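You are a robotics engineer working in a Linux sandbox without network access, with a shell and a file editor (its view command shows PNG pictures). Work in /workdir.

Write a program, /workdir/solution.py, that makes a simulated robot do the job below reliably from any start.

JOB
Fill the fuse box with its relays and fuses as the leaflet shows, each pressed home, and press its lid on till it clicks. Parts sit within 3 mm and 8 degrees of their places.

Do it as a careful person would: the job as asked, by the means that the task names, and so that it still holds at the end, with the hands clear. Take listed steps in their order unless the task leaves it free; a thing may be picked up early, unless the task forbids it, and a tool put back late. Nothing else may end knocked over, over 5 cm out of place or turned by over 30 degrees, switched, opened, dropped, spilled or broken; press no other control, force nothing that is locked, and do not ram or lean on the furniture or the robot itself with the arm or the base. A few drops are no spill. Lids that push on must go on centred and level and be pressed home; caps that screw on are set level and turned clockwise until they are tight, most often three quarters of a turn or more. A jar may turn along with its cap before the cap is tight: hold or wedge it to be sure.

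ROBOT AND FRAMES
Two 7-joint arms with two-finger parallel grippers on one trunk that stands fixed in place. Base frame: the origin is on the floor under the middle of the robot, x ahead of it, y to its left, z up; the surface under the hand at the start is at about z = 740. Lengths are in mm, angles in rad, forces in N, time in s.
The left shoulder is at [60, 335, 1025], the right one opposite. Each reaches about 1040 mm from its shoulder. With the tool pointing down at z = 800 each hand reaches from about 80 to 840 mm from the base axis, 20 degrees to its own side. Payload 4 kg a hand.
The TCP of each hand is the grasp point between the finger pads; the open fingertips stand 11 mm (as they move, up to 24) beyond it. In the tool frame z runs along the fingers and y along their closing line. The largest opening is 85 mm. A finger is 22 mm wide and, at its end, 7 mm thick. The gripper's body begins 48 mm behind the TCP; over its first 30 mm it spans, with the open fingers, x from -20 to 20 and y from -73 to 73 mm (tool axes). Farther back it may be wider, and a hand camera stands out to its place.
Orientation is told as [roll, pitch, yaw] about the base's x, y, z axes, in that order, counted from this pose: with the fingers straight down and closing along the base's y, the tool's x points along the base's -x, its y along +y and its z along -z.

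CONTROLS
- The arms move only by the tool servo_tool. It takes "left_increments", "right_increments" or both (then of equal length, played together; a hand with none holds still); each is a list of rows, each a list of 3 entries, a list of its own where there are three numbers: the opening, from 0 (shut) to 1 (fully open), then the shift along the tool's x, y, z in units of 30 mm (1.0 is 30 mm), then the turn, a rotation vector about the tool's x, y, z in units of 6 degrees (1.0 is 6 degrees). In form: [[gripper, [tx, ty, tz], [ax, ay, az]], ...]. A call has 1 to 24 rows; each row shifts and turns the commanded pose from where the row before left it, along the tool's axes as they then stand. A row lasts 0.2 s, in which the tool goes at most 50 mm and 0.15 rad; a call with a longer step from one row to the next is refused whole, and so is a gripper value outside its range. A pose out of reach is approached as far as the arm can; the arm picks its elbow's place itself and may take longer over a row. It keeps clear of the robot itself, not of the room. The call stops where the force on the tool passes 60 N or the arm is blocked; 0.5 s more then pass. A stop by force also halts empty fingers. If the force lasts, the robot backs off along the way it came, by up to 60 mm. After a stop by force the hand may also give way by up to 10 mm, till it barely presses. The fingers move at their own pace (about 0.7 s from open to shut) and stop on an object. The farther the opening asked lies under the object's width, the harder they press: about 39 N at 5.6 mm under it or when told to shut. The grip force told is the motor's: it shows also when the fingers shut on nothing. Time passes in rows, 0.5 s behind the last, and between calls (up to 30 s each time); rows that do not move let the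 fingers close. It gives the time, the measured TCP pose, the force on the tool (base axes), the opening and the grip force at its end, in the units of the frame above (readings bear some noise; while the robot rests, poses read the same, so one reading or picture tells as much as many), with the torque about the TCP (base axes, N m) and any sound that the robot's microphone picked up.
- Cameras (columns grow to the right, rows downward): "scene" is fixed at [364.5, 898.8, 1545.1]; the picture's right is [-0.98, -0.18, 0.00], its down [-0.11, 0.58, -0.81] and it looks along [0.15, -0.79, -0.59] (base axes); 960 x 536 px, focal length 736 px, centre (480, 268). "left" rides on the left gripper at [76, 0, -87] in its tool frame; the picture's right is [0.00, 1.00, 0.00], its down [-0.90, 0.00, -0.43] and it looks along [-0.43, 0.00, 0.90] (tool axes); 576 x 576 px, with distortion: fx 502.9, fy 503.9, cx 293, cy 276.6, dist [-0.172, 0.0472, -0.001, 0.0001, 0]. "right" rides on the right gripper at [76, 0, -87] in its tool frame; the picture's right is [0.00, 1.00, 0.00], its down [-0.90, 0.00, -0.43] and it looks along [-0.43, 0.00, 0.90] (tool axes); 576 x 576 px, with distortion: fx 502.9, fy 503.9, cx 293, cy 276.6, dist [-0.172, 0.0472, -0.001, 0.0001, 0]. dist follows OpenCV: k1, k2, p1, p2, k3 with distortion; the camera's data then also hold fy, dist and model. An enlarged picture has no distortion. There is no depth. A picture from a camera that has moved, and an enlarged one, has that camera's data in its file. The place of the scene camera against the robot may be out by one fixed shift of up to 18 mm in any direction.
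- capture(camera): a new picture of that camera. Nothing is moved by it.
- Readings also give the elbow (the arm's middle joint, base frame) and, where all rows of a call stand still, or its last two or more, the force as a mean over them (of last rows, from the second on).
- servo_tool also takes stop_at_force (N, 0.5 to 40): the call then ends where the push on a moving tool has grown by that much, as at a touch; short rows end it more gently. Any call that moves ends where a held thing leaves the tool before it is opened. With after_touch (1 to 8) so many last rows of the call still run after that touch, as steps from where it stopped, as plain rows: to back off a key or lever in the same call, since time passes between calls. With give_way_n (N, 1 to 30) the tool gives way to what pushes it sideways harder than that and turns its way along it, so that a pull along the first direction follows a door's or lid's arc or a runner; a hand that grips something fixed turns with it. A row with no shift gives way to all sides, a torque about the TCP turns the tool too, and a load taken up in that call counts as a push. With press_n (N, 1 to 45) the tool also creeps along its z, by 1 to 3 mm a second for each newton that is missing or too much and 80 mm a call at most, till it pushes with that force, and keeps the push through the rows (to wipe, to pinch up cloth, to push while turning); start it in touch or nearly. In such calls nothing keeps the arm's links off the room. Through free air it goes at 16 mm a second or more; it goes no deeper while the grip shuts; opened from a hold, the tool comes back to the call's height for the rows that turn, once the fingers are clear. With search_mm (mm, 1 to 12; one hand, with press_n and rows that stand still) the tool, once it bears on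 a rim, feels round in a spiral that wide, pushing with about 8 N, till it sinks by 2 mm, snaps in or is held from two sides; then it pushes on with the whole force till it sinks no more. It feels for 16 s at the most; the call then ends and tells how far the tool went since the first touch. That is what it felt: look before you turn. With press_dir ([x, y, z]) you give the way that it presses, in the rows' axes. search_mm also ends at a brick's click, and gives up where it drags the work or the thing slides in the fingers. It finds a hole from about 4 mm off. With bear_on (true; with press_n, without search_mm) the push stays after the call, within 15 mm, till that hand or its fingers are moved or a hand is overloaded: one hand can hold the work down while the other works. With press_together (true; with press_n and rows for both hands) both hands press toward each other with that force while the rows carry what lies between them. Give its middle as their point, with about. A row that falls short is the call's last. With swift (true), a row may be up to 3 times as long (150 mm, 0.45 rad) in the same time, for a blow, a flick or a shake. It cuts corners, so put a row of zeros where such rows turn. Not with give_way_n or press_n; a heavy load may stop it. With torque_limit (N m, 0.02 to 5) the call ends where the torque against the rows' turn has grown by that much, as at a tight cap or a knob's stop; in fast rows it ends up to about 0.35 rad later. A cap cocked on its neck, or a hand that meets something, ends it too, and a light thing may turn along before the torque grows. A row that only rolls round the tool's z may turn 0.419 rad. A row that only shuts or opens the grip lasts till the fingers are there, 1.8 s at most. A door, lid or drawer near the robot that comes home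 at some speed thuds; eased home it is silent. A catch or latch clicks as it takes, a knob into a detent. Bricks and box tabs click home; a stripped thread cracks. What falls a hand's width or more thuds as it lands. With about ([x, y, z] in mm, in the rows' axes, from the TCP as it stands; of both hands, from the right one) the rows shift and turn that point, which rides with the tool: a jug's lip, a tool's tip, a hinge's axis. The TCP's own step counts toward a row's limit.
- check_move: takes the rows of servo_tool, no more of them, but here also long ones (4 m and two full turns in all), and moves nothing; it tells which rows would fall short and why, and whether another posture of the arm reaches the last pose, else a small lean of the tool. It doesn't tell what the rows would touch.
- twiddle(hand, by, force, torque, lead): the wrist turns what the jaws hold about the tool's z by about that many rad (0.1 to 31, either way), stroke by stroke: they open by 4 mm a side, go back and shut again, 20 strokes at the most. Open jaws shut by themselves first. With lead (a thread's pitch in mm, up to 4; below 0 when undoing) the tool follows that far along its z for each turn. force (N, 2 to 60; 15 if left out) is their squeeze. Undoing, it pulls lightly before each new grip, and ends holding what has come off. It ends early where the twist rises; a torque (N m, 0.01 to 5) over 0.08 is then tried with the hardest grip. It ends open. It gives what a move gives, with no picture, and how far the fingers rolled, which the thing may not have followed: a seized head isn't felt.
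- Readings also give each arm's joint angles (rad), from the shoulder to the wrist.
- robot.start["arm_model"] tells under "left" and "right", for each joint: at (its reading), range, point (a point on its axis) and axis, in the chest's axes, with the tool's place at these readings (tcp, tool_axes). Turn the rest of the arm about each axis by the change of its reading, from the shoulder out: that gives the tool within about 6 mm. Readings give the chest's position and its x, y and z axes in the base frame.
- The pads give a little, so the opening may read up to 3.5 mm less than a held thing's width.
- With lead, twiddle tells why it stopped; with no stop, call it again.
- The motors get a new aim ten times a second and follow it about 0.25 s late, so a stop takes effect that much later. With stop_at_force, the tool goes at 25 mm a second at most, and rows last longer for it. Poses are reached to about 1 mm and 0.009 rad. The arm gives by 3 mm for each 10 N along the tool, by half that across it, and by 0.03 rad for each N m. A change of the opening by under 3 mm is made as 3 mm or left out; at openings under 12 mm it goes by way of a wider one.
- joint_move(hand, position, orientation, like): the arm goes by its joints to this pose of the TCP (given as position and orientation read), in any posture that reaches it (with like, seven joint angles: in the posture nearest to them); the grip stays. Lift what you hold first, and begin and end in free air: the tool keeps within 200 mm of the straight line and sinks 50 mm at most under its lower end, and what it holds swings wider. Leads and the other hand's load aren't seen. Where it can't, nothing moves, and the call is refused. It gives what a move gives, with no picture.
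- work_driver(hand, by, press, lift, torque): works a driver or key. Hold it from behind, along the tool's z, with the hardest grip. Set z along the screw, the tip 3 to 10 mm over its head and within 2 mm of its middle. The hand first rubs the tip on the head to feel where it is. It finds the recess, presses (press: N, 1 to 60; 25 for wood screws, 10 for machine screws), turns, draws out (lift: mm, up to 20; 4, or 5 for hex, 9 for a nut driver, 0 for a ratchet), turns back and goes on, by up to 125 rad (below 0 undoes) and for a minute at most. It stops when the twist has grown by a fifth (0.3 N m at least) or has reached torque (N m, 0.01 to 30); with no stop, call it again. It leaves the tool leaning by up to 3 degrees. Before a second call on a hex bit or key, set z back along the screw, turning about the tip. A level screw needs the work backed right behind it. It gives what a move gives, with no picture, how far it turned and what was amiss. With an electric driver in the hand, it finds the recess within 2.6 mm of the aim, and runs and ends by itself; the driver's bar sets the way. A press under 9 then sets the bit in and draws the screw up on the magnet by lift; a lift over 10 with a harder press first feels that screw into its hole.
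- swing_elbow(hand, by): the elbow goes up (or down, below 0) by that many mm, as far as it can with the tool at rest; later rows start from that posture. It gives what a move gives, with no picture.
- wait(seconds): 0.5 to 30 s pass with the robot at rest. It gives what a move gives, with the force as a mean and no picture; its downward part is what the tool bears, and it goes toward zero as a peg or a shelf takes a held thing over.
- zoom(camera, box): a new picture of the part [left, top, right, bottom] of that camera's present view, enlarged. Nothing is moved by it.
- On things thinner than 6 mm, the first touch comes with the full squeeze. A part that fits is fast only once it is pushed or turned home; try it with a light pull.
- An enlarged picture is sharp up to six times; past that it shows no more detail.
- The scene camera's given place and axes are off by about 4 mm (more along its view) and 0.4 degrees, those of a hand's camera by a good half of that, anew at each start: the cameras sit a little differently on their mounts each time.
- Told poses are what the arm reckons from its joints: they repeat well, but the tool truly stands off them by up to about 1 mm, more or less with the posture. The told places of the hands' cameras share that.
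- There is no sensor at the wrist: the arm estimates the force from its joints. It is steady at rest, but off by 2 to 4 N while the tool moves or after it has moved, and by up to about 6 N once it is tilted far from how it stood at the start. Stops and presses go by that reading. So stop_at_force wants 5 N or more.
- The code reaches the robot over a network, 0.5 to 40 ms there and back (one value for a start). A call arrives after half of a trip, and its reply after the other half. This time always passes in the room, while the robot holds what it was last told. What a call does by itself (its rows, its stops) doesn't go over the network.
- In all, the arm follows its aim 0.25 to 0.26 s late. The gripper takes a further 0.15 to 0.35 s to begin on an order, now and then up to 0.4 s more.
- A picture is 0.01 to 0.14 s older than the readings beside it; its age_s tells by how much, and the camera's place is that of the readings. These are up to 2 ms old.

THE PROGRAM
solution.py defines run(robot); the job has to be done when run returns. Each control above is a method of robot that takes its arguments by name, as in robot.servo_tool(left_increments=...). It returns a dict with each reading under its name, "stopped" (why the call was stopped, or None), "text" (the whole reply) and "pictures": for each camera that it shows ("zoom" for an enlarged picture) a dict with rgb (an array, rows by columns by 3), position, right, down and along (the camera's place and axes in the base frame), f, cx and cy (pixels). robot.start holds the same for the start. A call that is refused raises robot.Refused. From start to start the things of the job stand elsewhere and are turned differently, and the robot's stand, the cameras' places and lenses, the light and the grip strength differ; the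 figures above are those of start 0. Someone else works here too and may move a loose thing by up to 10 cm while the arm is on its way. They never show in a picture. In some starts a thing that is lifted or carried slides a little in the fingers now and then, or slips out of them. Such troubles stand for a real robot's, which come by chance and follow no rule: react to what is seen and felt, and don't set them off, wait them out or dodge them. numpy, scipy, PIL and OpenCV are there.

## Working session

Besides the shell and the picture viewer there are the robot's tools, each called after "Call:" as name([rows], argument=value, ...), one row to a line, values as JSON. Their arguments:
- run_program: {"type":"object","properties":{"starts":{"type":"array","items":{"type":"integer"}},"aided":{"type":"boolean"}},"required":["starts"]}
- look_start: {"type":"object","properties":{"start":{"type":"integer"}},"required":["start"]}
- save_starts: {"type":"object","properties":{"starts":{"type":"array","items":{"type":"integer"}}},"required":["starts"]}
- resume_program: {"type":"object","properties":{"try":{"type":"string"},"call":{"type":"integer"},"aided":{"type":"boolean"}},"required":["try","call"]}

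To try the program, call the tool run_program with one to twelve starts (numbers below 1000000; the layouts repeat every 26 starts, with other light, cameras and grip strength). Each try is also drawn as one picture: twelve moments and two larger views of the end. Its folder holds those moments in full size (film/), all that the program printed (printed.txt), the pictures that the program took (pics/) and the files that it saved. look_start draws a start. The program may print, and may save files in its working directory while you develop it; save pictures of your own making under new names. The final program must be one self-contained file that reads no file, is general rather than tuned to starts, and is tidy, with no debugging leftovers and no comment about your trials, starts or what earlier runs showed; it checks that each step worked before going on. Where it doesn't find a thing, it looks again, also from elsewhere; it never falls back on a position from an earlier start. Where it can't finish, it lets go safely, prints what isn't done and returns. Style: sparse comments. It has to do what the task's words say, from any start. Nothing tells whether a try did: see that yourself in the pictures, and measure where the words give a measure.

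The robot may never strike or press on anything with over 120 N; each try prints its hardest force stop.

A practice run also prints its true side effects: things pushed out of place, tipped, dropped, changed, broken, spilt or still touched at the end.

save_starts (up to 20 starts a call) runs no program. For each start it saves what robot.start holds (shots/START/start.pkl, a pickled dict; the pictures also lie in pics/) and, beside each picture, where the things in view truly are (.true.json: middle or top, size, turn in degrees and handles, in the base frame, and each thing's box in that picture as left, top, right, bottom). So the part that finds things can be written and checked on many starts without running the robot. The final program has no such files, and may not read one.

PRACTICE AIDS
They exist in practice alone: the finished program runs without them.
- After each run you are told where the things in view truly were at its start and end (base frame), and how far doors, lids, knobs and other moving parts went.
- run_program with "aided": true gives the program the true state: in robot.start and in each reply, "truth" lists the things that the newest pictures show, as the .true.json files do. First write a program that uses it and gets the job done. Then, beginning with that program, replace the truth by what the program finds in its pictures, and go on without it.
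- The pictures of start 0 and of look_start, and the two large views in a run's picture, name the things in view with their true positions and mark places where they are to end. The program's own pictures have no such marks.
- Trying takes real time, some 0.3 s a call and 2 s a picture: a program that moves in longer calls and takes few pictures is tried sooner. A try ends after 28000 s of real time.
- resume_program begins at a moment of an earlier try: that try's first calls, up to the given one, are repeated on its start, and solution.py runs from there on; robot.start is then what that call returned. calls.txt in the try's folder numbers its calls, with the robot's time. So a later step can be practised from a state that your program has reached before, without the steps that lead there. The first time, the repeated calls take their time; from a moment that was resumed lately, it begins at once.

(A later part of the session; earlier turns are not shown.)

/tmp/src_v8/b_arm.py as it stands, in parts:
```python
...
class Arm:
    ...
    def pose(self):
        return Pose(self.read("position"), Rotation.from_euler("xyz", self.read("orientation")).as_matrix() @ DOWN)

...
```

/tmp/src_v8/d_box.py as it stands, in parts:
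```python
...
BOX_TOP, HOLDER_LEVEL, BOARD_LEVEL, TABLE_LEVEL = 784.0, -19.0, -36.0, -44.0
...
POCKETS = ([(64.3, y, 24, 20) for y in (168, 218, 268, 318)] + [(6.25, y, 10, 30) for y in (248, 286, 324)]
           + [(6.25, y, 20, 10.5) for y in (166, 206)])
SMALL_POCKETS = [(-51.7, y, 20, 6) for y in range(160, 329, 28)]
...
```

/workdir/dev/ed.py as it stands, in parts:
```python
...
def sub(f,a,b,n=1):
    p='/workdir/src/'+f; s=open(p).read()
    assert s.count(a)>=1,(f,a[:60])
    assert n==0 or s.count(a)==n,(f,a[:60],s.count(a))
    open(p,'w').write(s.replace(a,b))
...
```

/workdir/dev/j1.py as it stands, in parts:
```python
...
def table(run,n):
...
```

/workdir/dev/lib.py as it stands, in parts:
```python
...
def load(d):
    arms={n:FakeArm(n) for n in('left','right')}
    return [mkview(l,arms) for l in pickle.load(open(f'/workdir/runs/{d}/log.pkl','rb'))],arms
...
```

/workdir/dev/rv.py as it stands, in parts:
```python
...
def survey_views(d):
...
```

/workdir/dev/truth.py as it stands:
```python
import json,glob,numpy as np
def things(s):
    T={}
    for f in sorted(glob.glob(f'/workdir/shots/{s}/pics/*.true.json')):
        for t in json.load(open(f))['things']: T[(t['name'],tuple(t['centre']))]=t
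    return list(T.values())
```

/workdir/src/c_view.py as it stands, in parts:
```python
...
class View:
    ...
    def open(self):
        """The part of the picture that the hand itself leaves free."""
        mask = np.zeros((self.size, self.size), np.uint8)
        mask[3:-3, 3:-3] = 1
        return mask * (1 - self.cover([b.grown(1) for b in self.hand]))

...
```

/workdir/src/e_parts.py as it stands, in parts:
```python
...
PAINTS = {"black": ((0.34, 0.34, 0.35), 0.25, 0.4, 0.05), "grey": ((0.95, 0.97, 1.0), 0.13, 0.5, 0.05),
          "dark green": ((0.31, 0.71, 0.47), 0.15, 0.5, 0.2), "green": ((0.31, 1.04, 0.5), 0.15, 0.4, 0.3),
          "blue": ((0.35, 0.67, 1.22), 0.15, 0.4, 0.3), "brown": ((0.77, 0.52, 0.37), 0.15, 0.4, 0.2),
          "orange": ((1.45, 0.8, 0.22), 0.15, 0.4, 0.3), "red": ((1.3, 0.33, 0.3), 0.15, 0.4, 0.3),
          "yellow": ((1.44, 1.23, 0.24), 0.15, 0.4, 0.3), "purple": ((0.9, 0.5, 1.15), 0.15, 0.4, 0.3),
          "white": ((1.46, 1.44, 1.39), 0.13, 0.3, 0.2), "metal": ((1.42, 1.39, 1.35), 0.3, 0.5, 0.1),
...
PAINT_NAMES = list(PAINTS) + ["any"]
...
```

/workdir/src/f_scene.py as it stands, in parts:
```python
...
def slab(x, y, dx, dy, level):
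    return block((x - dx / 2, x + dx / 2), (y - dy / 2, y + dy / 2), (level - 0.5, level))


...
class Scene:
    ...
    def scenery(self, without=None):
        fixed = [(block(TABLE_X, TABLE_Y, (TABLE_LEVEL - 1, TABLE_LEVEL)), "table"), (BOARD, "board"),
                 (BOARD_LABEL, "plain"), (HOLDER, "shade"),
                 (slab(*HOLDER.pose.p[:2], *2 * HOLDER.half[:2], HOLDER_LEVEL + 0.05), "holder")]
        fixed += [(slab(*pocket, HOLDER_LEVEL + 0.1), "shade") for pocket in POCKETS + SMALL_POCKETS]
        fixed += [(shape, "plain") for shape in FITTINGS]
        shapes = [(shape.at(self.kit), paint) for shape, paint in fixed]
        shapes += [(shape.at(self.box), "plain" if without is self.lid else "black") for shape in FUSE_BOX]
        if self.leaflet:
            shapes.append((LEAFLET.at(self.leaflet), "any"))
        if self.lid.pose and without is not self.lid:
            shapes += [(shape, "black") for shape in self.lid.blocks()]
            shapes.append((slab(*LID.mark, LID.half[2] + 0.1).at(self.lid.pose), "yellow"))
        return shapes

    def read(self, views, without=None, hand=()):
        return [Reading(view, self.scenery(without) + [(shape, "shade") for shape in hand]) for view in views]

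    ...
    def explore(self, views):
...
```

View /workdir/runs/043_start121/crops2.jpg

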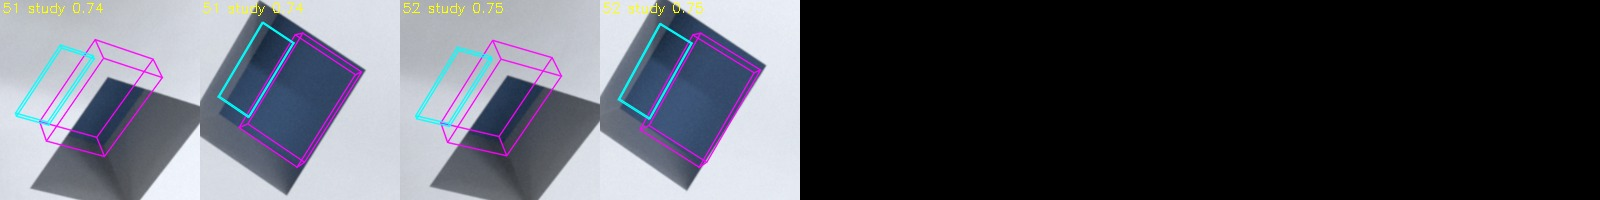

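```bash
cd /workdir; cat src/e_parts.py
```

```text
# ---------------------------------------------------------------- the parts

@dataclass(eq=False)
class Kind:
    """A part's frame lies in the middle of its body and is turned like the kit's once it is seated."""
    name: str
    half: np.ndarray
    pin_length: float = 0.0
    pins: tuple = ()
    sunk: float = 0.0
    mark: tuple = ()
    trim: str = "metal"

    @cached_property
    def blocks(self):
        ends = np.array([np.array([x, y, 0]) + side * way * width / 2 for x, y, way, width in self.pins for side in (-1, 1)])
        body = Block(Pose([0, 0, 0]), self.half)
        if not self.pins:
            return [body, LID_HANDLE]
        low, high = ends.min(0) - 0.4, ends.max(0) + 0.4
        return [body, block((low[0], high[0]), (low[1], high[1]), (-self.half[2] - self.pin_length, -self.half[2]))]

    @cached_property
    def skin(self):
        """Points all over the body and the pins."""
        grid = np.stack(np.meshgrid(*[np.linspace(-1, 1, int(20 * h / self.radius) + 3) for h in self.half]), -1).reshape(-1, 3)
        pins = [np.array([x, y, -self.half[2] - t * self.pin_length]) + way * s * width
                for x, y, way, width in self.pins for t in (0.3, 0.6, 1) for s in (-0.45, 0, 0.45)]
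        return np.vstack([grid[np.abs(grid).max(1) == 1] * self.half] + pins)

    @cached_property
    def hull(self):
        """27 points of the body, then the corners of the pins or the handle."""
        return np.vstack([np.array(list(itertools.product((-1, 0, 1), repeat=3))) * self.half, self.blocks[-1].corners()])

    @cached_property
    def likenesses(self):
        """The turns that leave the body looking much the same."""
        turns = Rotation.create_group("O").as_matrix().round()
        return turns[np.abs(np.abs(turns) @ self.half - self.half).max(1) < 1.6]

    @property
    def radius(self):
        return np.linalg.norm(self.half)


CUBE = Kind("cube relay", np.array([14, 14, 12.5]), 11, ((8, 0, Y, 6.3), (0, 8.4, X, 6.3), (0, -8.4, X, 6.3), (-8, 0, X, 6.3)),
            mark=(-11.2, 0, 2.7, 23))
SLIM = Kind("slim relay", np.array([11.5, 7.5, 12.5]), 11,
            ((7.15, 4.15, X, 4.8), (7.15, -4.15, X, 4.8), (1.2, 0, Y, 6.3), (-6.5, 0, X, 6.3)), mark=(-8.7, 0, 2.7, 10.4))
LARGE = Kind("large fuse", np.array([4.5, 14.5, 10.8]), 12.7, ((0, 8.1, Y, 8), (0, -8.1, Y, 8)), sunk=4.6)
SMALL = Kind("small fuse", np.array([9.55, 2.55, 6.15]), 6.5, ((4.7, 0, X, 5.2), (-4.7, 0, X, 5.2)), sunk=2.9)
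LID = Kind("lid", np.array([68.5, 98.5, 20.5]), sunk=10, mark=(-37.5, 0, 20, 70.5), trim="yellow")
LID_HANDLE = block((-9, 9), (-28, 28), (20.5, 34.5))

# The leaflet's steps: kind, colour and place on the fuse box.
STEPS = [[(CUBE, colour, 43.2, y) for colour, y in zip(("black", "dark green", "black", "grey"), (66, 22, -22, -66))],
         [(SLIM, "blue", 0.2, 76), (SLIM, "brown", 0.2, -76)],
         [(LARGE, "orange", 0.2, 40), (LARGE, "red", 0.2, 0), (LARGE, "green", 0.2, -40)],
         [(SMALL, colour, -38.8, y) for colour, y in
          zip(("red", "blue", "yellow", "white", "red", "purple", "blue"), range(75, -76, -25))]]


@dataclass(eq=False)
class Part:
    kind: Kind
    colour: str
    place: tuple = (0, 0)
    pose: Pose = None
    match: float = 0.0
    lead: float = 0.0
    lost: bool = False
    seated: bool = False

    def blocks(self, pose=None):
        return [b.at(pose or self.pose) for b in self.kind.blocks]

    def __str__(self):
        return f"{self.colour} {self.kind.name}"


# ---------------------------------------------------------------- colours

# Colour (the table's green is 1), the usual spread of its shading, the share in deep shade and the share in glare.
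PAINTS = {"black": ((0.34, 0.34, 0.35), 0.25, 0.4, 0.05), "grey": ((0.95, 0.97, 1.0), 0.13, 0.5, 0.05),
          "dark green": ((0.31, 0.71, 0.47), 0.15, 0.5, 0.2), "green": ((0.31, 1.04, 0.5), 0.15, 0.4, 0.3),
          "blue": ((0.35, 0.67, 1.22), 0.15, 0.4, 0.3), "brown": ((0.77, 0.52, 0.37), 0.15, 0.4, 0.2),
          "orange": ((1.45, 0.8, 0.22), 0.15, 0.4, 0.3), "red": ((1.3, 0.33, 0.3), 0.15, 0.4, 0.3),
          "yellow": ((1.44, 1.23, 0.24), 0.15, 0.4, 0.3), "purple": ((0.9, 0.5, 1.15), 0.15, 0.4, 0.3),
          "white": ((1.46, 1.44, 1.39), 0.13, 0.3, 0.2), "metal": ((1.42, 1.39, 1.35), 0.3, 0.5, 0.1),
          "table": ((0.83, 1.0, 0.895), 0.13, 0.2, 0.0), "board": ((0.36, 0.58, 0.86), 0.18, 0.3, 0.03),
          "holder": ((1.33, 1.33, 1.33), 0.14, 0.1, 0.0), "plain": ((1.1, 1.1, 1.11), 0.3, 0.6, 0.0),
          "shade": ((0.55, 0.57, 0.6), 0.3, 0.4, 0.0)}
PAINT_NAMES = list(PAINTS) + ["any"]
GRID = (140, 140, 36)


def colour_cells(rgb):
    r, g, b = np.moveaxis(rgb, -1, 0)
    index = [(r - g + 1.2) / 0.02, ((r + g) / 2 - b + 1.2) / 0.02, (r + g + b) / 0.18]
    return np.ravel_multi_index([i.astype(np.int32) for i in index], GRID, mode="clip").astype(np.int32)


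@cache
def palette():
    """For each paint, how likely each colour cell is, in thousandths."""
    rng, count, table = np.random.default_rng(0), 200_000, np.zeros((len(PAINT_NAMES), np.prod(GRID)), np.float16)
    for k, (colour, spread, shaded, glaring) in enumerate(PAINTS.values()):
        shade = np.where(rng.random(count) < shaded, rng.uniform(0.3, 1, count), np.abs(rng.normal(1, spread, count)))
        glare = rng.exponential(0.025, count) * glaring + (rng.random(count) < glaring) * rng.exponential(0.7, count) ** 2
        lit = (np.outer(shade, colour) * rng.normal(1, 0.017 if spread < 0.3 else 0.03, (count, 3))) ** 2.2 + glare[:, None]
        seen = np.minimum(lit ** (1 / 2.2), rng.uniform(1.4, 2.1, (count, 1))) + rng.normal(0, 0.012, (count, 3))
        counts = np.bincount(colour_cells(seen), minlength=np.prod(GRID)).reshape(GRID).astype(np.float32)
        table[k] = (950 * ndimage.gaussian_filter(counts, 0.7) + 50 * ndimage.gaussian_filter(counts, 2.5)).ravel() / count
    table[-1] = table[:-1].mean(0)
    return table


class Reading:
    """A picture set against the known scenery: what each pixel should show, and how likely its colour is there."""

    def __init__(self, view, scenery):
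        self.view, self.level = view, 1.0
        names = np.full((view.size, view.size), PAINT_NAMES.index("any"), np.uint8)
        self.depth = np.full(names.shape, 5000, np.float32)
        for shape, paint in scenery:
            window, rays = view.window(shape)
            depth = shape.hit(view.camera.p, rays)
            nearer = depth < self.depth[window]
            names[window][nearer], self.depth[window][nearer] = PAINT_NAMES.index(paint), depth[nearer]
        rgb = self.colours()
        plain = {paint: rgb[::4, ::4][((names == PAINT_NAMES.index(paint)) & (view.open > 0))[::4, ::4]]
                 for paint in ("table", "board", "holder")}
        levels = np.concatenate([pixels.sum(-1) / sum(PAINTS[paint][0]) for paint, pixels in plain.items()])
        self.level = float(np.percentile(levels, 60) if len(levels) > 1500 else 1.1 * np.mean(rgb))
        self.table, self.cells = plain["table"] / self.level, colour_cells(rgb / self.level)
        slack, self.depth = int(np.clip(1.1 * view.f / np.median(self.depth), 1, 12)), np.float16(self.depth)
        self.usual = np.max([palette()[np.roll(names, shift, (0, 1)), self.cells]
                             for shift in ((0, 0), (slack, slack), (slack, -slack), (-slack, slack), (-slack, -slack))], 0)

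    def colours(self, window=np.s_[:, :]):
        rgb = cv2.GaussianBlur(self.view.rgb[window].astype(np.float32), (0, 0), 0.7)
        return rgb / self.level / (1 + (self.view.arm.cast - 1) * np.clip((255 - rgb.min(-1, keepdims=True)) / 50, 0, 1))

    def favour(self, paint, against=None, window=np.s_[:, :]):
        """From -1 to 1: how much better the paint explains each pixel than the scenery does."""
        cells = self.cells[window]
        usual = self.usual[window] if against is None else palette()[PAINT_NAMES.index(against), cells]
        own, anything = (np.float32(palette()[k, cells]) for k in (PAINT_NAMES.index(paint), -1))
        usual = np.minimum(np.float32(usual), 1.5 if paint in ("white", "grey") else np.inf)
        odds = (own + 2e-4) / (usual + 0.3 * anything + 2e-4)
        return np.tanh(np.log(odds) / 2.5) * self.view.open[window]


# ---------------------------------------------------------------- finding a part's pose

@cache
def body_samples(kind):
    """Points on the three faces and nine edges that show from the side of +x, +y and +z."""
    nodes, shares = np.polynomial.legendre.leggauss(4)
    faces, edges = [], []
    for i, j, k in ((0, 1, 2), (1, 2, 0), (2, 0, 1)):
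        u, v, w = np.eye(3)[[i, j, k]]
        faces += [[*kind.half * (u + a * v + b * w), i, p * q * kind.half[j] * kind.half[k]]
                  for (a, p), (b, q) in itertools.product(zip(nodes, shares), repeat=2)]
        edges += [[*(kind.half - 0.2) * (t * u + a * v + b * w), i, kind.half[i] / 3 * (0.6 if a == b else 1)]
                  for a, b in ((1, 1), (1, -1), (-1, 1)) for t in np.linspace(-0.8, 0.8, 6)]
    return np.array(faces, np.float32), np.array(edges, np.float32)


@cache
def trim_samples(kind):
    """Points on the faces and edges of the pins and of the mark on the head."""
    faces, edges, length = [], [], kind.pin_length
    for x, y, way, width in kind.pins:
        root, axis = np.array([x, y, -kind.half[2]]), int(way[1])
        for t in (0.2, 0.5, 0.75):
            faces += [[*root + way * s * width - Z * t * length, 1 - axis, width * length / 6] for s in (-0.25, 0.25)]
            edges += [[*root + way * s * width - Z * t * length, 2, length / 4] for s in (-0.5, 0.5)]
        edges.append([*root - Z * length, axis, width / 2])
    if kind.mark:
        x, _, depth, width = kind.mark
        for y in np.linspace(-0.4, 0.4, 5) * width:
            faces.append([x, y, kind.half[2] + 0.05, 2, 0.6 * depth * width])
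            edges += [[x + s * depth, y, kind.half[2] + 0.05, 1, width / 5] for s in (-0.5, 0.5)]
    return np.array(faces, np.float32), np.array(edges, np.float32)


def edge_field(rgb, blur):
    """Thin edges, each given as twice the angle that it runs at."""
    tones = cv2.GaussianBlur(np.sqrt(rgb + 0.1), (0, 0), 0.9) * 300
    dx, dy = (cv2.Sobel(tones, cv2.CV_32F, *order) for order in ((1, 0), (0, 1)))
    strength = np.sqrt(np.sum(dx ** 2 + dy ** 2, -1))
    grain = np.median(strength) + 4
    thin = cv2.Canny(dx.astype(np.int16), dy.astype(np.int16), grain, 1.5 * grain, L2gradient=True) > 0
    field = np.dstack([np.sum(dy ** 2 - dx ** 2, -1), -2 * np.sum(dx * dy, -1)])
    field *= (thin / (strength ** 2 + (4 * grain) ** 2))[..., None]
    return cv2.GaussianBlur(field, (0, 0), blur) * 2.5 * blur


class Evidence:
    """Patches of several pictures about one place, to judge poses of a part by."""

    def __init__(self, readings, part, place, sharpness, others=()):
        self.kind = kind = part.kind
        reach = kind.radius * 1.25 + kind.pin_length + 6
        size = int(2 * reach * sharpness)
        self.fills, self.lines = (np.zeros((len(readings) * size, size, n), np.float32) for n in (4, 3))
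        self.matrices, self.eyes = [], []
        for reading in readings:
            view = reading.view
            zoom = sharpness / view.scale(place)
            warp = np.c_[zoom * np.eye(2), size / 2 - zoom * view.project(place)]
            window = view.window(Block(Pose(place, view.camera.R), np.array([reach + 2, reach + 2, 0])))[0]
            if view.open[window].size == 0 or not view.shows(place + CORNERS * kind.half.min()).any():
                continue
            local = warp + np.c_[np.zeros((2, 2)), zoom * np.array([window[1].start, window[0].start])]

            def cut(image, how=cv2.INTER_LINEAR, border=cv2.BORDER_CONSTANT):
                image = cv2.GaussianBlur(image, (0, 0), 0.4 / zoom) if zoom < 0.7 and how != cv2.INTER_NEAREST else image
                return cv2.warpAffine(image, local, (size, size), flags=how, borderMode=border)

            depth, taken = np.float32(reading.depth), np.zeros(reading.depth.shape, bool)
            for shape in others:
                area, rays = view.window(shape)
                hit = shape.hit(view.camera.p, rays)
                taken[area] |= np.isfinite(hit)
                depth[area] = np.minimum(depth[area], hit)
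            maps = [reading.favour(part.colour, None, window), reading.favour(kind.trim, None, window),
                    reading.favour(kind.trim, part.colour, window)]
            maps = cut(np.dstack([np.where(taken[window], np.minimum(m, 0), m) for m in maps]))
            free = cut(view.open[window].astype(np.float32), cv2.INTER_NEAREST)
            edges = edge_field(cut(reading.colours(window), cv2.INTER_CUBIC, cv2.BORDER_REPLICATE).clip(0), 1.7) * free[..., None]
            depth = cut(depth[window], cv2.INTER_NEAREST) * free
            for atlas, layer in ((self.fills, cv2.GaussianBlur(maps, (0, 0), 1.5)), (self.lines, edges)):
                atlas[len(self.eyes) * size:][1:size - 1, 1:-1] = np.dstack([layer, depth])[1:-1, 1:-1]
            lens = np.r_[warp, [[0, 0, 1]]] @ np.array([[view.f, 0, view.centre[0]], [0, view.f, view.centre[1]], [0, 0, 1]])
            self.matrices.append(lens @ view.camera.R.T)
            self.eyes.append(view.camera.p)
        self.size, self.sharpness, self.count = size, sharpness, len(self.eyes)
        self.matrices, self.eyes = np.array(self.matrices), np.array(self.eyes)
        self.usual = 40 * np.prod(kind.half) ** (2 / 3) * self.count

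    def look_up(self, atlas, axes, origin, eye, points):
        x, y, z = np.moveaxis((axes.reshape(-1, 3) @ points.T).reshape(*origin.shape, -1) + origin[..., None], 2, 0)
        rows = np.clip(y / z, 0, self.size - 1) + np.arange(self.count, dtype=np.float32)[:, None] * self.size
        values = cv2.remap(atlas, (x / z).reshape(len(x), -1), rows.reshape(len(x), -1), cv2.INTER_LINEAR).reshape(*x.shape, -1)
        far = np.linalg.norm(eye, axis=-1, keepdims=True)
        return values, values[..., -1] > far - (eye / far) @ points.T - 1.5

    def match(self, pose):
        got, most = self.tally(pose.p[None], pose.R[None], True)
        return float(got[0] / max(most[0], 0.1 * self.usual))

    def score(self, p, R, trim, penalty, bar=0.0):
        got = in_batches(lambda poses: self.tally(poses.p, poses.R, trim, bar)[0], Pose(p, R), 200)
        return got / self.usual - penalty(p, R)

    def tally(self, p, R, trim, bar=0.0):
        """Per pose: the evidence for it and the evidence that a perfect match would give."""
        half = self.kind.half.astype(np.float32)
        eye = np.einsum("nvi,nij->nvj", self.eyes - p[:, None], R).astype(np.float32)
        axes = (self.matrices @ R[:, None]).astype(np.float32)
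        origin = np.einsum("vij,nvj->nvi", self.matrices, p[:, None] - self.eyes).astype(np.float32)
        du, dv = np.moveaxis((axes[:, :, :2] - (origin[..., :2] / origin[..., 2:])[..., None] * axes[:, :, 2:]), 2, 0)
        square = du ** 2 + dv ** 2 + 1e-6
        cos, sin, stretch = (du ** 2 - dv ** 2) / square, 2 * du * dv / square, np.sqrt(square) / origin[..., 2:] / self.sharpness
        facing = np.abs(eye) / np.linalg.norm(eye, axis=-1, keepdims=True)
        per_length = 0.4 * np.sqrt(np.prod(half) ** (2 / 3) * 4)
        got, most = 0, 0
        sets = [(body_samples(self.kind), axes * np.sign(eye)[:, :, None], np.abs(eye))]
        for k, ((faces, edges), mirrored, sight_from) in enumerate(sets + ([(trim_samples(self.kind), axes, eye)] if trim else [])):
            values, clear = self.look_up(self.fills, mirrored, origin, sight_from, faces[:, :3])
            area, fill = facing[..., faces[:, 3].astype(int)] * faces[:, 4], values[..., k]
            if k:
                before, behind = self.body_along(eye, faces[:, :3])
                area, fill = area * ~before, np.where(behind, values[..., 2], fill) - 0.25
            got += np.sum(area * np.where(clear, fill, np.maximum(fill, 0)), (1, 2))
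            most += np.sum(area * np.where(clear, 1, np.maximum(fill, 0)), (1, 2))
            values, clear = self.look_up(self.lines, mirrored, origin, sight_from, edges[:, :3])
            axis = edges[:, 3].astype(int)
            length = per_length * stretch[..., axis] * edges[:, 4] * clear
            if k:
                length *= 0.5 * ~self.body_along(eye, edges[:, :3])[0]
            got += np.sum(length * (values[..., 0] * cos[..., axis] + values[..., 1] * sin[..., axis] - 0.15), (1, 2))
            most += np.sum(length * 0.6, (1, 2))
            got -= 0 if k else bar * most
        return got, most

    def body_along(self, eye, points):
        """Whether the body lies before and whether it lies behind each point, as seen from the eye."""
        inverse = 1 / (eye[:, :, None] + 1e-6)
        a, b = (-self.kind.half - points) * inverse, (self.kind.half - points) * inverse
        enter, leave = np.minimum(a, b).max(-1), np.maximum(a, b).min(-1)
        return (enter < leave) & (enter > 0), (enter < leave) & (enter <= 0)


def evolve(score, p, R, schedule, rng, freedom=1):
    """Moves each of the best poses toward the best of its random neighbours, round after round."""
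    shares = unit(np.log(8.5 / np.arange(1, 9))) ** 2
    for keep, shift, twist in schedule:
        if keep < len(p):
            best = np.argsort(-score(p, R))[:keep]
            p, R = p[best], R[best]
        steps = rng.normal(size=(len(p), 16, 6)) * np.repeat([shift, twist], 3) * freedom
        steps = np.concatenate([steps, -steps, 0 * steps[:, :1]], 1)
        marks = score((p[:, None] + steps[..., :3]).reshape(-1, 3),
                      turn(steps[..., 3:].reshape(-1, 3)) @ np.repeat(R, 33, 0)).reshape(len(p), -1)
        step = shares @ np.take_along_axis(steps, np.argsort(-marks, 1)[:, :8, None], 1)
        p, R = p + step[:, :3], turn(step[:, 3:]) @ R
    order = np.argsort(-score(p, R))
    return p[order], R[order]
```

```bash
cd /workdir; sed -n 1,60p src/d_box.py; cat dev/rv.py; cat /tmp/s.py
```

```text
# ---------------------------------------------------------------- the kit

# Kit frame: the middle of the fuse box's top, x to the rear. Rectangles are given by middle and size.
BOX_TOP, HOLDER_LEVEL, BOARD_LEVEL, TABLE_LEVEL = 784.0, -19.0, -36.0, -44.0
MARKS = ([(-60.5, y, 3.5, 14) for y in range(-75, 76, 25)] + [(-13, y, 1.8, 12) for y in (-76, 76)]
         + [(27.5, y, 1.8, 22) for y in (-66, -22, 22, 66)])
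POCKETS = ([(64.3, y, 24, 20) for y in (168, 218, 268, 318)] + [(6.25, y, 10, 30) for y in (248, 286, 324)]
           + [(6.25, y, 20, 10.5) for y in (166, 206)])
SMALL_POCKETS = [(-51.7, y, 20, 6) for y in range(160, 329, 28)]
BOARD = block((-104, 115), (-352.5, 352.5), (TABLE_LEVEL, BOARD_LEVEL))
BOARD_LABEL = block((-101.5, -89.5), (241, 346), (BOARD_LEVEL - 1, BOARD_LEVEL + 0.1))
HOLDER = block((-74, 88.5), (145, 345), (BOARD_LEVEL, HOLDER_LEVEL))
FUSE_BOX = [block((-65, 65), (-95, 95), (-10, 0)), block((-69, 69), (-99, 99), (BOARD_LEVEL, -10))]
FITTINGS = ([block((53 * i, 76 * i), (84 * j, 107 * j), (BOARD_LEVEL, -28)) for i in (-1, 1) for j in (-1, 1)]
            + [block((69, 82), (-38, -24), (-27, -13))])


def outline(rectangles, level=0.0, pitch=1.5, bright=1):
    """Points on the edges of flat rectangles, with the way along each edge and the way to its bright side."""
    rows = []
    for x, y, dx, dy in rectangles:
        for inward, along, depth, length in ((X, Y, dx, dy), (Y, X, dy, dx)):
            count = int((length - 1.5) / pitch) + 1
            for side, s in itertools.product((-1, 1), (np.arange(count) - (count - 1) / 2) * pitch):
                rows.append([[x, y, level] + along * s - side * inward * depth / 2, along, side * bright * inward])
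    return np.array(rows).transpose(1, 0, 2)


MARK_EDGES = outline(MARKS)
HOLDER_EDGES = np.hstack([outline(POCKETS, HOLDER_LEVEL, 4, -1),
                          outline([(*HOLDER.pose.p[:2], *2 * HOLDER.half[:2])], HOLDER_LEVEL, 6)])


def flatten(view, pose, x, y):
    """The picture laid out on the xy plane of a pose, and where it is in sight."""
    points = pose(np.stack(np.meshgrid(x, y, 0, indexing="ij"), -1)[:, :, 0])
    pixels = view.project(points)
    return sample(view.rgb, pixels).astype(np.float32), sample(view.open, pixels) > 0


def mark_pattern(x, y):
    pattern = np.zeros((len(x), len(y)), np.float32)
    for mx, my, dx, dy in MARKS:
        pattern += np.outer(np.clip(dx / 2 + 0.5 - np.abs(x - mx), 0, 1), np.clip(dy / 2 + 0.5 - np.abs(y - my), 0, 1))
    return cv2.GaussianBlur(pattern, (0, 0), 1)


def match_box(view, guess, reach, turns=(0,), depths=(0,)):
    """Slides the pattern of marks over the picture: gives the likeness and the pose."""
    pattern = mark_pattern(np.arange(-64, 65), np.arange(-92, 93))
    found = []
    for degrees, depth in itertools.product(turns, depths):
        pose = Pose(guess.p + depth * unit(guess.p - view.camera.p), guess.R @ spin(Z, degrees))
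        image, seen = flatten(view, pose, np.arange(-64 - reach, 65 + reach), np.arange(-92 - reach, 93 + reach))
        light = image.max(-1)
        light = np.where(seen, light, np.percentile(light, 25)).astype(np.float32)
        light = cv2.morphologyEx(light, cv2.MORPH_OPEN, np.ones((1, 9)))
        _, likeness, _, (j, i) = cv2.minMaxLoc(cv2.matchTemplate(light, pattern, cv2.TM_CCOEFF_NORMED))
exec(open('/workdir/dev/lib.py').read())
import re,os
cv2.setNumThreads(1)
def survey_views(d):
    calls=pickle.load(open(f'/workdir/runs/{d}/calls.pkl','rb')); arms={n:FakeArm(n) for n in('left','right')}; vs=[]
    for f in sorted(glob.glob(f'/workdir/runs/{d}/pics/*zoom*.png'),key=lambda f:int(os.path.basename(f).split('_')[0])):
        n=int(os.path.basename(f).split('_')[0]); j=json.load(open(f[:-3]+'json'))
        if j['f']>700: break
        tp=lambda st,a:Pose(st[a.name+'_position'],Rotation.from_euler('xyz',st[a.name+'_orientation']).as_matrix()@DOWN)
        st,a=min(((c['st'],a) for c in calls if c['n']<130 for a in arms.values()),key=lambda q:np.linalg.norm((tp(*q)@CAMERA).p-j['position']))
        a.pose=Pose(st[a.name+'_position'],Rotation.from_euler('xyz',st[a.name+'_orientation']).as_matrix()@DOWN); a.width=st[a.name+'_width']
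        vs.append(View(dict(j,rgb=cv2.imread(f)[...,::-1].copy()),a)); vs[-1].off=np.linalg.norm(vs[-1].camera.p-j['position'])
    s=pickle.load(open(f'/workdir/runs/{d}/snaps.pkl','rb'))[0]
    for n,a in arms.items(): a.mount_error=s['arms'][n][0]
    for v in vs: v.place()
    return vs[1:],arms,Pose(*s['kit'])
import sys,resource
exec(open('/workdir/dev/rv.py').read())
OUT=open('/dev/null','w'); res={}
for d in sys.argv[2:]:
    vs,arms,kit=survey_views(d); sc=Scene(kit); t=time.process_time(); sc.explore(vs)
    res[d]=[(p.pose and (p.pose.p,p.pose.R),p.match) for p in sc.parts+[sc.lid]]
    print(d,round(time.process_time()-t,1),resource.getrusage(resource.RUSAGE_SELF).ru_maxrss//1024,flush=True); del vs,sc
pickle.dump(res,open(sys.argv[1],'wb'))
```

```bash
cd /workdir; ls shots | head -40; ls shots/17 shots/17/pics 2>/dev/null; python - <<'E'
import json,glob
f=glob.glob('/workdir/shots/17/pics/*scene*true.json') or glob.glob('/workdir/shots/*/pics/*scene*true.json')
print(f[0]); print(open(f[0]).read()[:1500])
E
ls -d runs/04[23]_* runs/034_* runs/027_* | wc -l; ls runs/027_start*/pics | wc -l; df -h /workdir | tail -1; nproc; free -m
```

```text
0
1
10
11
12
13
14
15
16
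17
18
19
2
20
21
22
23
24
25
3
4
5
6
7
70
8
9
shots/17:
pics
start.pkl

shots/17/pics:
000_left.json
000_left.png
000_left.true.json
000_right.json
000_right.png
000_right.true.json
000_scene.json
000_scene.png
000_scene.true.json
/workdir/shots/17/pics/000_scene.true.json
{"time_s": 0.0, "things": [{"name": "black cube relay", "centre": [663.0, 78.0, 772.0], "size": [28.0, 28.0, 36.0], "yaw": -90.0, "tilt": 0, "foot_top_z": [754.0, 790.0], "box": [426, 207, 449, 232]}, {"name": "green cube relay", "centre": [711.0, 190.0, 762.0], "size": [28.0, 28.0, 36.0], "yaw": 26.0, "tilt": 90, "foot_top_z": [748.0, 776.0]}, {"name": "black cube relay", "centre": [716.0, 41.0, 762.0], "size": [28.0, 28.0, 36.0], "yaw": -12.0, "tilt": 90, "foot_top_z": [748.0, 776.0], "box": [468, 218, 486, 243]}, {"name": "grey cube relay", "centre": [703.0, 121.0, 762.0], "size": [28.0, 28.0, 36.0], "yaw": -7.0, "tilt": 90, "foot_top_z": [748.0, 776.0], "box": [435, 186, 456, 212]}, {"name": "blue slim relay", "centre": [722.0, -73.0, 754.0], "size": [15.0, 23.0, 36.0], "yaw": 0.0, "tilt": 102, "foot_top_z": [740.0, 767.0], "box": [507, 266, 525, 290]}, {"name": "brown slim relay", "centre": [731.0, 81.0, 748.0], "size": [15.0, 23.0, 36.0], "yaw": 105.0, "tilt": 90, "foot_top_z": [740.0, 755.0], "box": [462, 207, 484, 221]}, {"name": "large orange fuse", "centre": [495.0, 152.0, 752.0], "size": [29.0, 9.0, 34.0], "yaw": 125.0, "tilt": 90, "foot_top_z": [748.0, 757.0], "box": [316, 230, 340, 249]}, {"name": "large red fuse", "centre": [477.0, -34.0, 748.0], "size": [29.0, 9.0, 34.0], "yaw": 142.0, "tilt": 81, "foot_top_z": [738.0, 758.0], "box": [353, 316, 375, 338]}, {"name": "large green fuse", "centre": [498.0, 60.0, 752.0], "size": [29.0, 9.0, 34.0], "yaw": 135.0, "til
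48
3691
/dev/vda        252G  9.6G   72G  12% /
2
               total        used        free      shared  buff/cache   available
Mem:            3984         411        3513          13         322        3573
Swap:              0           0           0
```

```bash
cd /workdir; cp -r src /tmp/src_v9; cat dev/lib.py | head -20; cat > dev/t_survey.py <<'E'
import sys
exec(open('/workdir/dev/rv.py').read())
OUT=open('/dev/null','w')
def truth(layout):
    things={}
    for f in glob.glob(f'/workdir/shots/{layout}/pics/*.true.json'):
        for t in json.load(open(f))['things']:
            things[(t['name'],tuple(t['centre']))]=t
    return list(things.values())
for d in sys.argv[1:]:
    try: vs,arms,kit=survey_views(d)
    except Exception as e: print(d,'ERR',e); continue
    sc=Scene(kit); t=time.process_time(); sc.explore(vs)
    T=truth(int(d.split('start')[1])%26); bad=[]; ms=[]
    for p in sc.parts:
        words=set(str(p).replace('dark ','').split())
        same=[np.array(t['centre']) for t in T if words<=set(t['name'].split())]
        if not p.pose: bad.append((str(p),None)); continue
        c=p.pose(-Z*p.kind.pin_length/2); dist=min([np.linalg.norm(c-s) for s in same],default=999); ms.append(p.match)
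        if dist>7: bad.append((str(p),p.pose.p.round().tolist(),round(float(p.match),2),round(dist)))
    print(d,round(time.process_time()-t),'mean',np.round(np.mean(ms),3),'blue',[round(float(p.match),2) for p in sc.parts if p.colour=='blue'],bad,flush=True); del vs,sc
E
timeout 500 python dev/t_survey.py 043_start121 043_start125 043_start104
```

```text
import glob,sys,pickle,json
import numpy as np
np.set_printoptions(precision=2,suppress=True,linewidth=200)
for f in sorted(glob.glob('/workdir/src/*.py')): exec(compile(open(f).read(),f,'exec'))
sys.path.insert(0,'/workdir/dev')
from truth import things
class Rb: start=pickle.load(open('/workdir/shots/0/start.pkl','rb'))
exec(open('/workdir/dev/dbg.py').read())
def undist(p):
    K=np.array([[p['f'],0,p['cx']-.5],[0,p['fy'],p['cy']-.5],[0,0,1]]); K2=K.copy(); K2[1,1]=p['f']
    q=dict(p); q['rgb']=cv2.undistort(p['rgb'],K,np.array(p['dist']),None,K2); return q
class FakeArm(Arm):
    def __init__(s,name): s.name=name; s.side=1 if name=='left' else -1; s.shoulder=np.array([60.,335*s.side,1025]); s.mount_error=np.zeros(6); s.cast=np.ones(3,np.float32); s.missed=[]
    pose=None; width=85
def mkview(l,arms):
    a=arms[l['arm']]; a.pose=Pose(*l['tool']); a.width=l['width']
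    v=View(dict(rgb=l['rgb'],f=l['f'],cx=l['centre'][0]+.5,cy=l['centre'][1]+.5),a); v.tag=l['tag']
    return v
def load(d):
    arms={n:FakeArm(n) for n in('left','right')}
043_start121 31 mean 0.552 blue [0.56, 0.58, 0.52] [('blue small fuse', [663.0, 129.0, 758.0], 0.58, 110)]
043_start125 29 mean 0.561 blue [0.45, 0.54, 0.46] [('blue small fuse', [711.0, 128.0, 756.0], 0.46, 171)]
043_start104 30 mean 0.617 blue [0.59, 0.55, 0.4] []
```

```bash
cd /workdir; cat > /tmp/e.py <<'E'
exec(open('/workdir/dev/ed.py').read())
sub('e_parts.py','PAINT_NAMES = list(PAINTS) + ["any"]','PAINT_NAMES = list(PAINTS) + ["pocket", "any"]')
sub('e_parts.py','''    table[-1] = table[:-1].mean(0)
''','''    table[-1] = table[:-2].mean(0)
    table[-2] = np.maximum(*(table[PAINT_NAMES.index(paint)] for paint in ("shade", "board")))
''')
sub('f_scene.py','''        fixed += [(slab(*pocket, HOLDER_LEVEL + 0.1), "shade") for pocket in POCKETS + SMALL_POCKETS]
''','''        fixed += [(slab(*pocket, HOLDER_LEVEL + 0.1), "pocket") for pocket in POCKETS]
        fixed += [(slab(*pocket, HOLDER_LEVEL + 0.1), "shade") for pocket in SMALL_POCKETS]
''')
E
python /tmp/e.py; (timeout 570 python dev/t_survey.py 043_start121 043_start125 043_start104 043_start105 043_start111 043_start113 043_start117 043_start118 043_start119 043_start120 043_start123 043_start124 > /tmp/a.txt &  timeout 570 python dev/t_survey.py $(ls runs | grep ^042_) > /tmp/b.txt; wait); cat /tmp/a.txt /tmp/b.txt
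```

```text
043_start121 35 mean 0.543 blue [0.56, 0.52, 0.44] []
043_start125 32 mean 0.557 blue [0.45, 0.54, 0.39] []
043_start104 34 mean 0.617 blue [0.59, 0.55, 0.4] []
043_start105 29 mean 0.696 blue [0.62, 0.75, 0.59] []
043_start111 33 mean 0.66 blue [0.53, 0.7, 0.6] []
043_start113 29 mean 0.61 blue [0.54, 0.64, 0.57] []
043_start117 32 mean 0.583 blue [0.54, 0.56, 0.38] []
043_start118 33 mean 0.606 blue [0.45, 0.55, 0.5] []
043_start119 29 mean 0.623 blue [0.65, 0.7, 0.64] []
043_start120 30 mean 0.679 blue [0.72, 0.66, 0.49] []
043_start123 34 mean 0.62 blue [0.52, 0.63, 0.34] []
043_start124 27 mean 0.624 blue [0.64, 0.56, 0.43] []
042_start101 33 mean 0.583 blue [0.47, 0.53, 0.36] []
042_start76 30 mean 0.637 blue [0.51, 0.57, 0.54] []
042_start77 40 mean 0.586 blue [0.6, 0.51, 0.44] []
042_start81 33 mean 0.617 blue [0.64, 0.52, 0.38] []
042_start82 41 mean 0.615 blue [0.43, 0.72, 0.57] []
042_start83 42 mean 0.611 blue [0.39, 0.6, 0.6] []
042_start84 39 mean 0.588 blue [0.52, 0.54, 0.52] []
042_start86 55 mean 0.53 blue [0.52, 0.43, 0.0] [('blue small fuse', None)]
042_start88 30 mean 0.651 blue [0.55, 0.62, 0.45] []
042_start89 30 mean 0.604 blue [0.51, 0.53, 0.45] []
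042_start90 29 mean 0.586 blue [0.53, 0.51, 0.37] []
042_start96 24 mean 0.639 blue [0.45, 0.64, 0.56] []
```

```bash
cd /workdir; cat dev/t_lid.py | head -40; cat dev/dbg.py | head -70; cat dev/main.py; grep -n -E " (2013|2052|2000)\.[0-9]" runs/043_start121/calls.txt | head; tail -3 runs/043_start121/calls.txt | cut -c1-200
```

```text
def _run(robot):
    robot.start = dict(robot.start); robot.start.setdefault('arm_model', pickle.load(open(MODEL, 'rb'))['arm_model'])
    job = Job(robot); s = pickle.load(open(SNAP, 'rb'))[SNAP_N]
    sc = job.scene = Scene(Pose(*s['kit'])); sc.box = Pose(*s['box']); sc.leaflet = Pose(*s['leaflet'])
    for p, q in zip(sc.parts + [sc.lid], s['poses']): p.pose, p.seated = Pose(*q), p.kind is not LID
    sc.lid.match = 0.8
    for a in job.arms: a.mount_error, a.cast = s['arms'][a.name]
    prepare(job)
    job.install(sc.lid)
    for arm in job.arms: job.park(arm)
    print('seated', sc.lid.seated, job.rig.state['time'])
CAP = 5000


import pickle, time, sys
np.set_printoptions(precision=2, suppress=True, linewidth=220, legacy='1.25')
OUT = None
def DEBUG(*a):
    print(*a, file=OUT or sys.stdout, flush=True)
SNAPS, CROPS, JOB = [], [], None
EDGES = [(i, j) for i in range(8) for j in range(i) if bin(i ^ j).count('1') == 1]
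def dbg_crop(v, c, r, size, blocks, cols):
    px = v.project(c); k = size / (2 * r * v.scale(c)); off = (px + .5) * k - size / 2
    src = cv2.GaussianBlur(v.rgb, (0, 0), 0.4 / k) if k < .7 else v.rgb
    im = cv2.warpAffine(src, np.array([[k, 0, k * .5 - .5 - off[0]], [0, k, k * .5 - .5 - off[1]]]), (size, size))
    im = ((im / 255) ** 0.8 * 255).astype(np.uint8)
    for b, col in zip(blocks, cols):
        q = (v.project(b.corners()) + .5) * k - .5 - off
        for i, j in EDGES: cv2.line(im, tuple((q[i] * 16).astype(int)), tuple((q[j] * 16).astype(int)), col, 1, cv2.LINE_AA, 4)
    return im
def SHOW(tag, readings, part, guess, pose, match, lead):
    R = min((pose.R @ t for t in part.kind.likenesses), key=lambda R: degrees_between(R, guess.R))
    ref = JOB.holder.pose.R if JOB and JOB.holder else np.eye(3)
    DEBUG(f"   #{len(SNAPS)} {tag} shift", (pose.p - guess.p) @ ref, "turn", np.degrees(turn_of(R @ guess.R.T)) @ ref, "flip", int(degrees_between(R, pose.R)), f"match {match:.2f} lead {lead:.3f}")
    pk = lambda P: P and (P.p, P.R)
    sc = JOB.scene
    SNAPS.append(dict(tag=tag, part=(sc.parts + [sc.lid]).index(part), guess=pk(guess), pose=pk(pose), lead=part.lead, kit=pk(sc.kit), box=pk(sc.box), leaflet=pk(sc.leaflet),
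        poses=[pk(p.pose) for p in sc.parts + [sc.lid]], holder=JOB.holder and (JOB.holder.name, pk(JOB.holder.pose), JOB.holder.width),
        arms={a.name: (a.mount_error, a.cast) for a in JOB.arms}, views=[r.view.meta for r in readings]))
    for r in readings:
        blocks = part.blocks(pose)[:1] + ([slab(*part.kind.mark, part.kind.half[2]).at(pose)] if part.kind.mark else [part.blocks(pose)[1]])
        im = dbg_crop(r.view, pose.p, part.kind.radius * 1.15 + part.kind.pin_length * .6, 200, blocks, [(255, 0, 255), (0, 255, 255)])
        cv2.putText(im, f"{len(SNAPS)-1} {tag} {match:.2f}", (2, 12), 0, .45, (255, 255, 0), 1); CROPS.append(im)
def dbg_save():
    pickle.dump(SNAPS, open('snaps.pkl', 'wb'))
    for n in range(0, len(CROPS), 48):
        ims = CROPS[n:n + 48]; ims = ims + [ims[0] * 0] * (-len(ims) % 8)
        cv2.imwrite(f'crops{n // 48}.jpg', np.vstack([np.hstack(ims[i:i + 8]) for i in range(0, len(ims), 8)])[..., ::-1], [1, 92])


import resource, fcntl, ctypes, functools
cv2.setNumThreads(1)
_look, _init, _run, _call, ZOOMS, CALLS = Arm.look, Job.__init__, run, Rig.call, [0], []
CAP = 3300
class Over(BaseException): pass
def heavy(f):
    @functools.wraps(f)
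    def g(*a, **k):
        try: locks = [open(f'/tmp/heavy{i}.lock', 'w') for i in range(2)]
        except OSError: return f(*a, **k)
        for l in locks:
            try: fcntl.flock(l, fcntl.LOCK_EX | fcntl.LOCK_NB); break
            except OSError: pass
        else: fcntl.flock(locks[int(time.time() * 1e6) % 2], fcntl.LOCK_EX)
        try: return f(*a, **k)
        finally:
            try: ctypes.CDLL(None).malloc_trim(0)
            except Exception: pass
            for l in locks: l.close()
    return g
#Scene.explore = heavy(Scene.explore)
def look(self, *a):
    v = _look(self, *a); v.meta = dict(n=ZOOMS[0], arm=self.name, f=v.f, centre=v.centre, tool=(v.tool.p, v.tool.R), width=self.width); ZOOMS[0] += 1
    return v
Arm.look = look
def call(self, control, **k):
    st = _call(self, control, **k)
    CALLS.append(pickle.dumps(dict(n=len(CALLS) + 1 + ZOOMS[0], control=control, k=k, st={a: b for a, b in st.items() if a not in ('pictures', 'text', 'truth')}, aim={a.name: (a.aim.p, a.aim.R) for a in (self.left, self.right)})))
    if st.get('heard') and str(st['heard']) != 'snap': DEBUG('    heard', st['heard'], st['time'])
    if st['time'] > CAP: raise Over
    return st
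Rig.call = call
def init(self, robot):
    global JOB; _init(self, robot); JOB = self
Job.__init__ = init
def run(robot):
    global OUT; OUT = open('debug.txt', 'w')
    import traceback
    try: _run(robot)
    except Over: print('OVER TIME', [str(p) for p in JOB.scene.parts + [JOB.scene.lid] if not p.seated])
    except Exception: DEBUG(traceback.format_exc()); print('CRASH')
    DEBUG('END', JOB.rig.state['time'], 'cpu', time.process_time(), 'rss', resource.getrusage(resource.RUSAGE_SELF).ru_maxrss // 1000)
    dbg_save(); pickle.dump([pickle.loads(c) for c in CALLS], open('calls.pkl', 'wb'))
929:929 2000.0 s servo_tool
933:933 2013.0 s servo_tool
934:934 2013.0 s zoom
953:953 2052.4 s servo_tool
954:954 2052.4 s zoom
962 2072.8 s zoom
963 2081.1 s servo_tool
964 2083.9 s servo_tool
```

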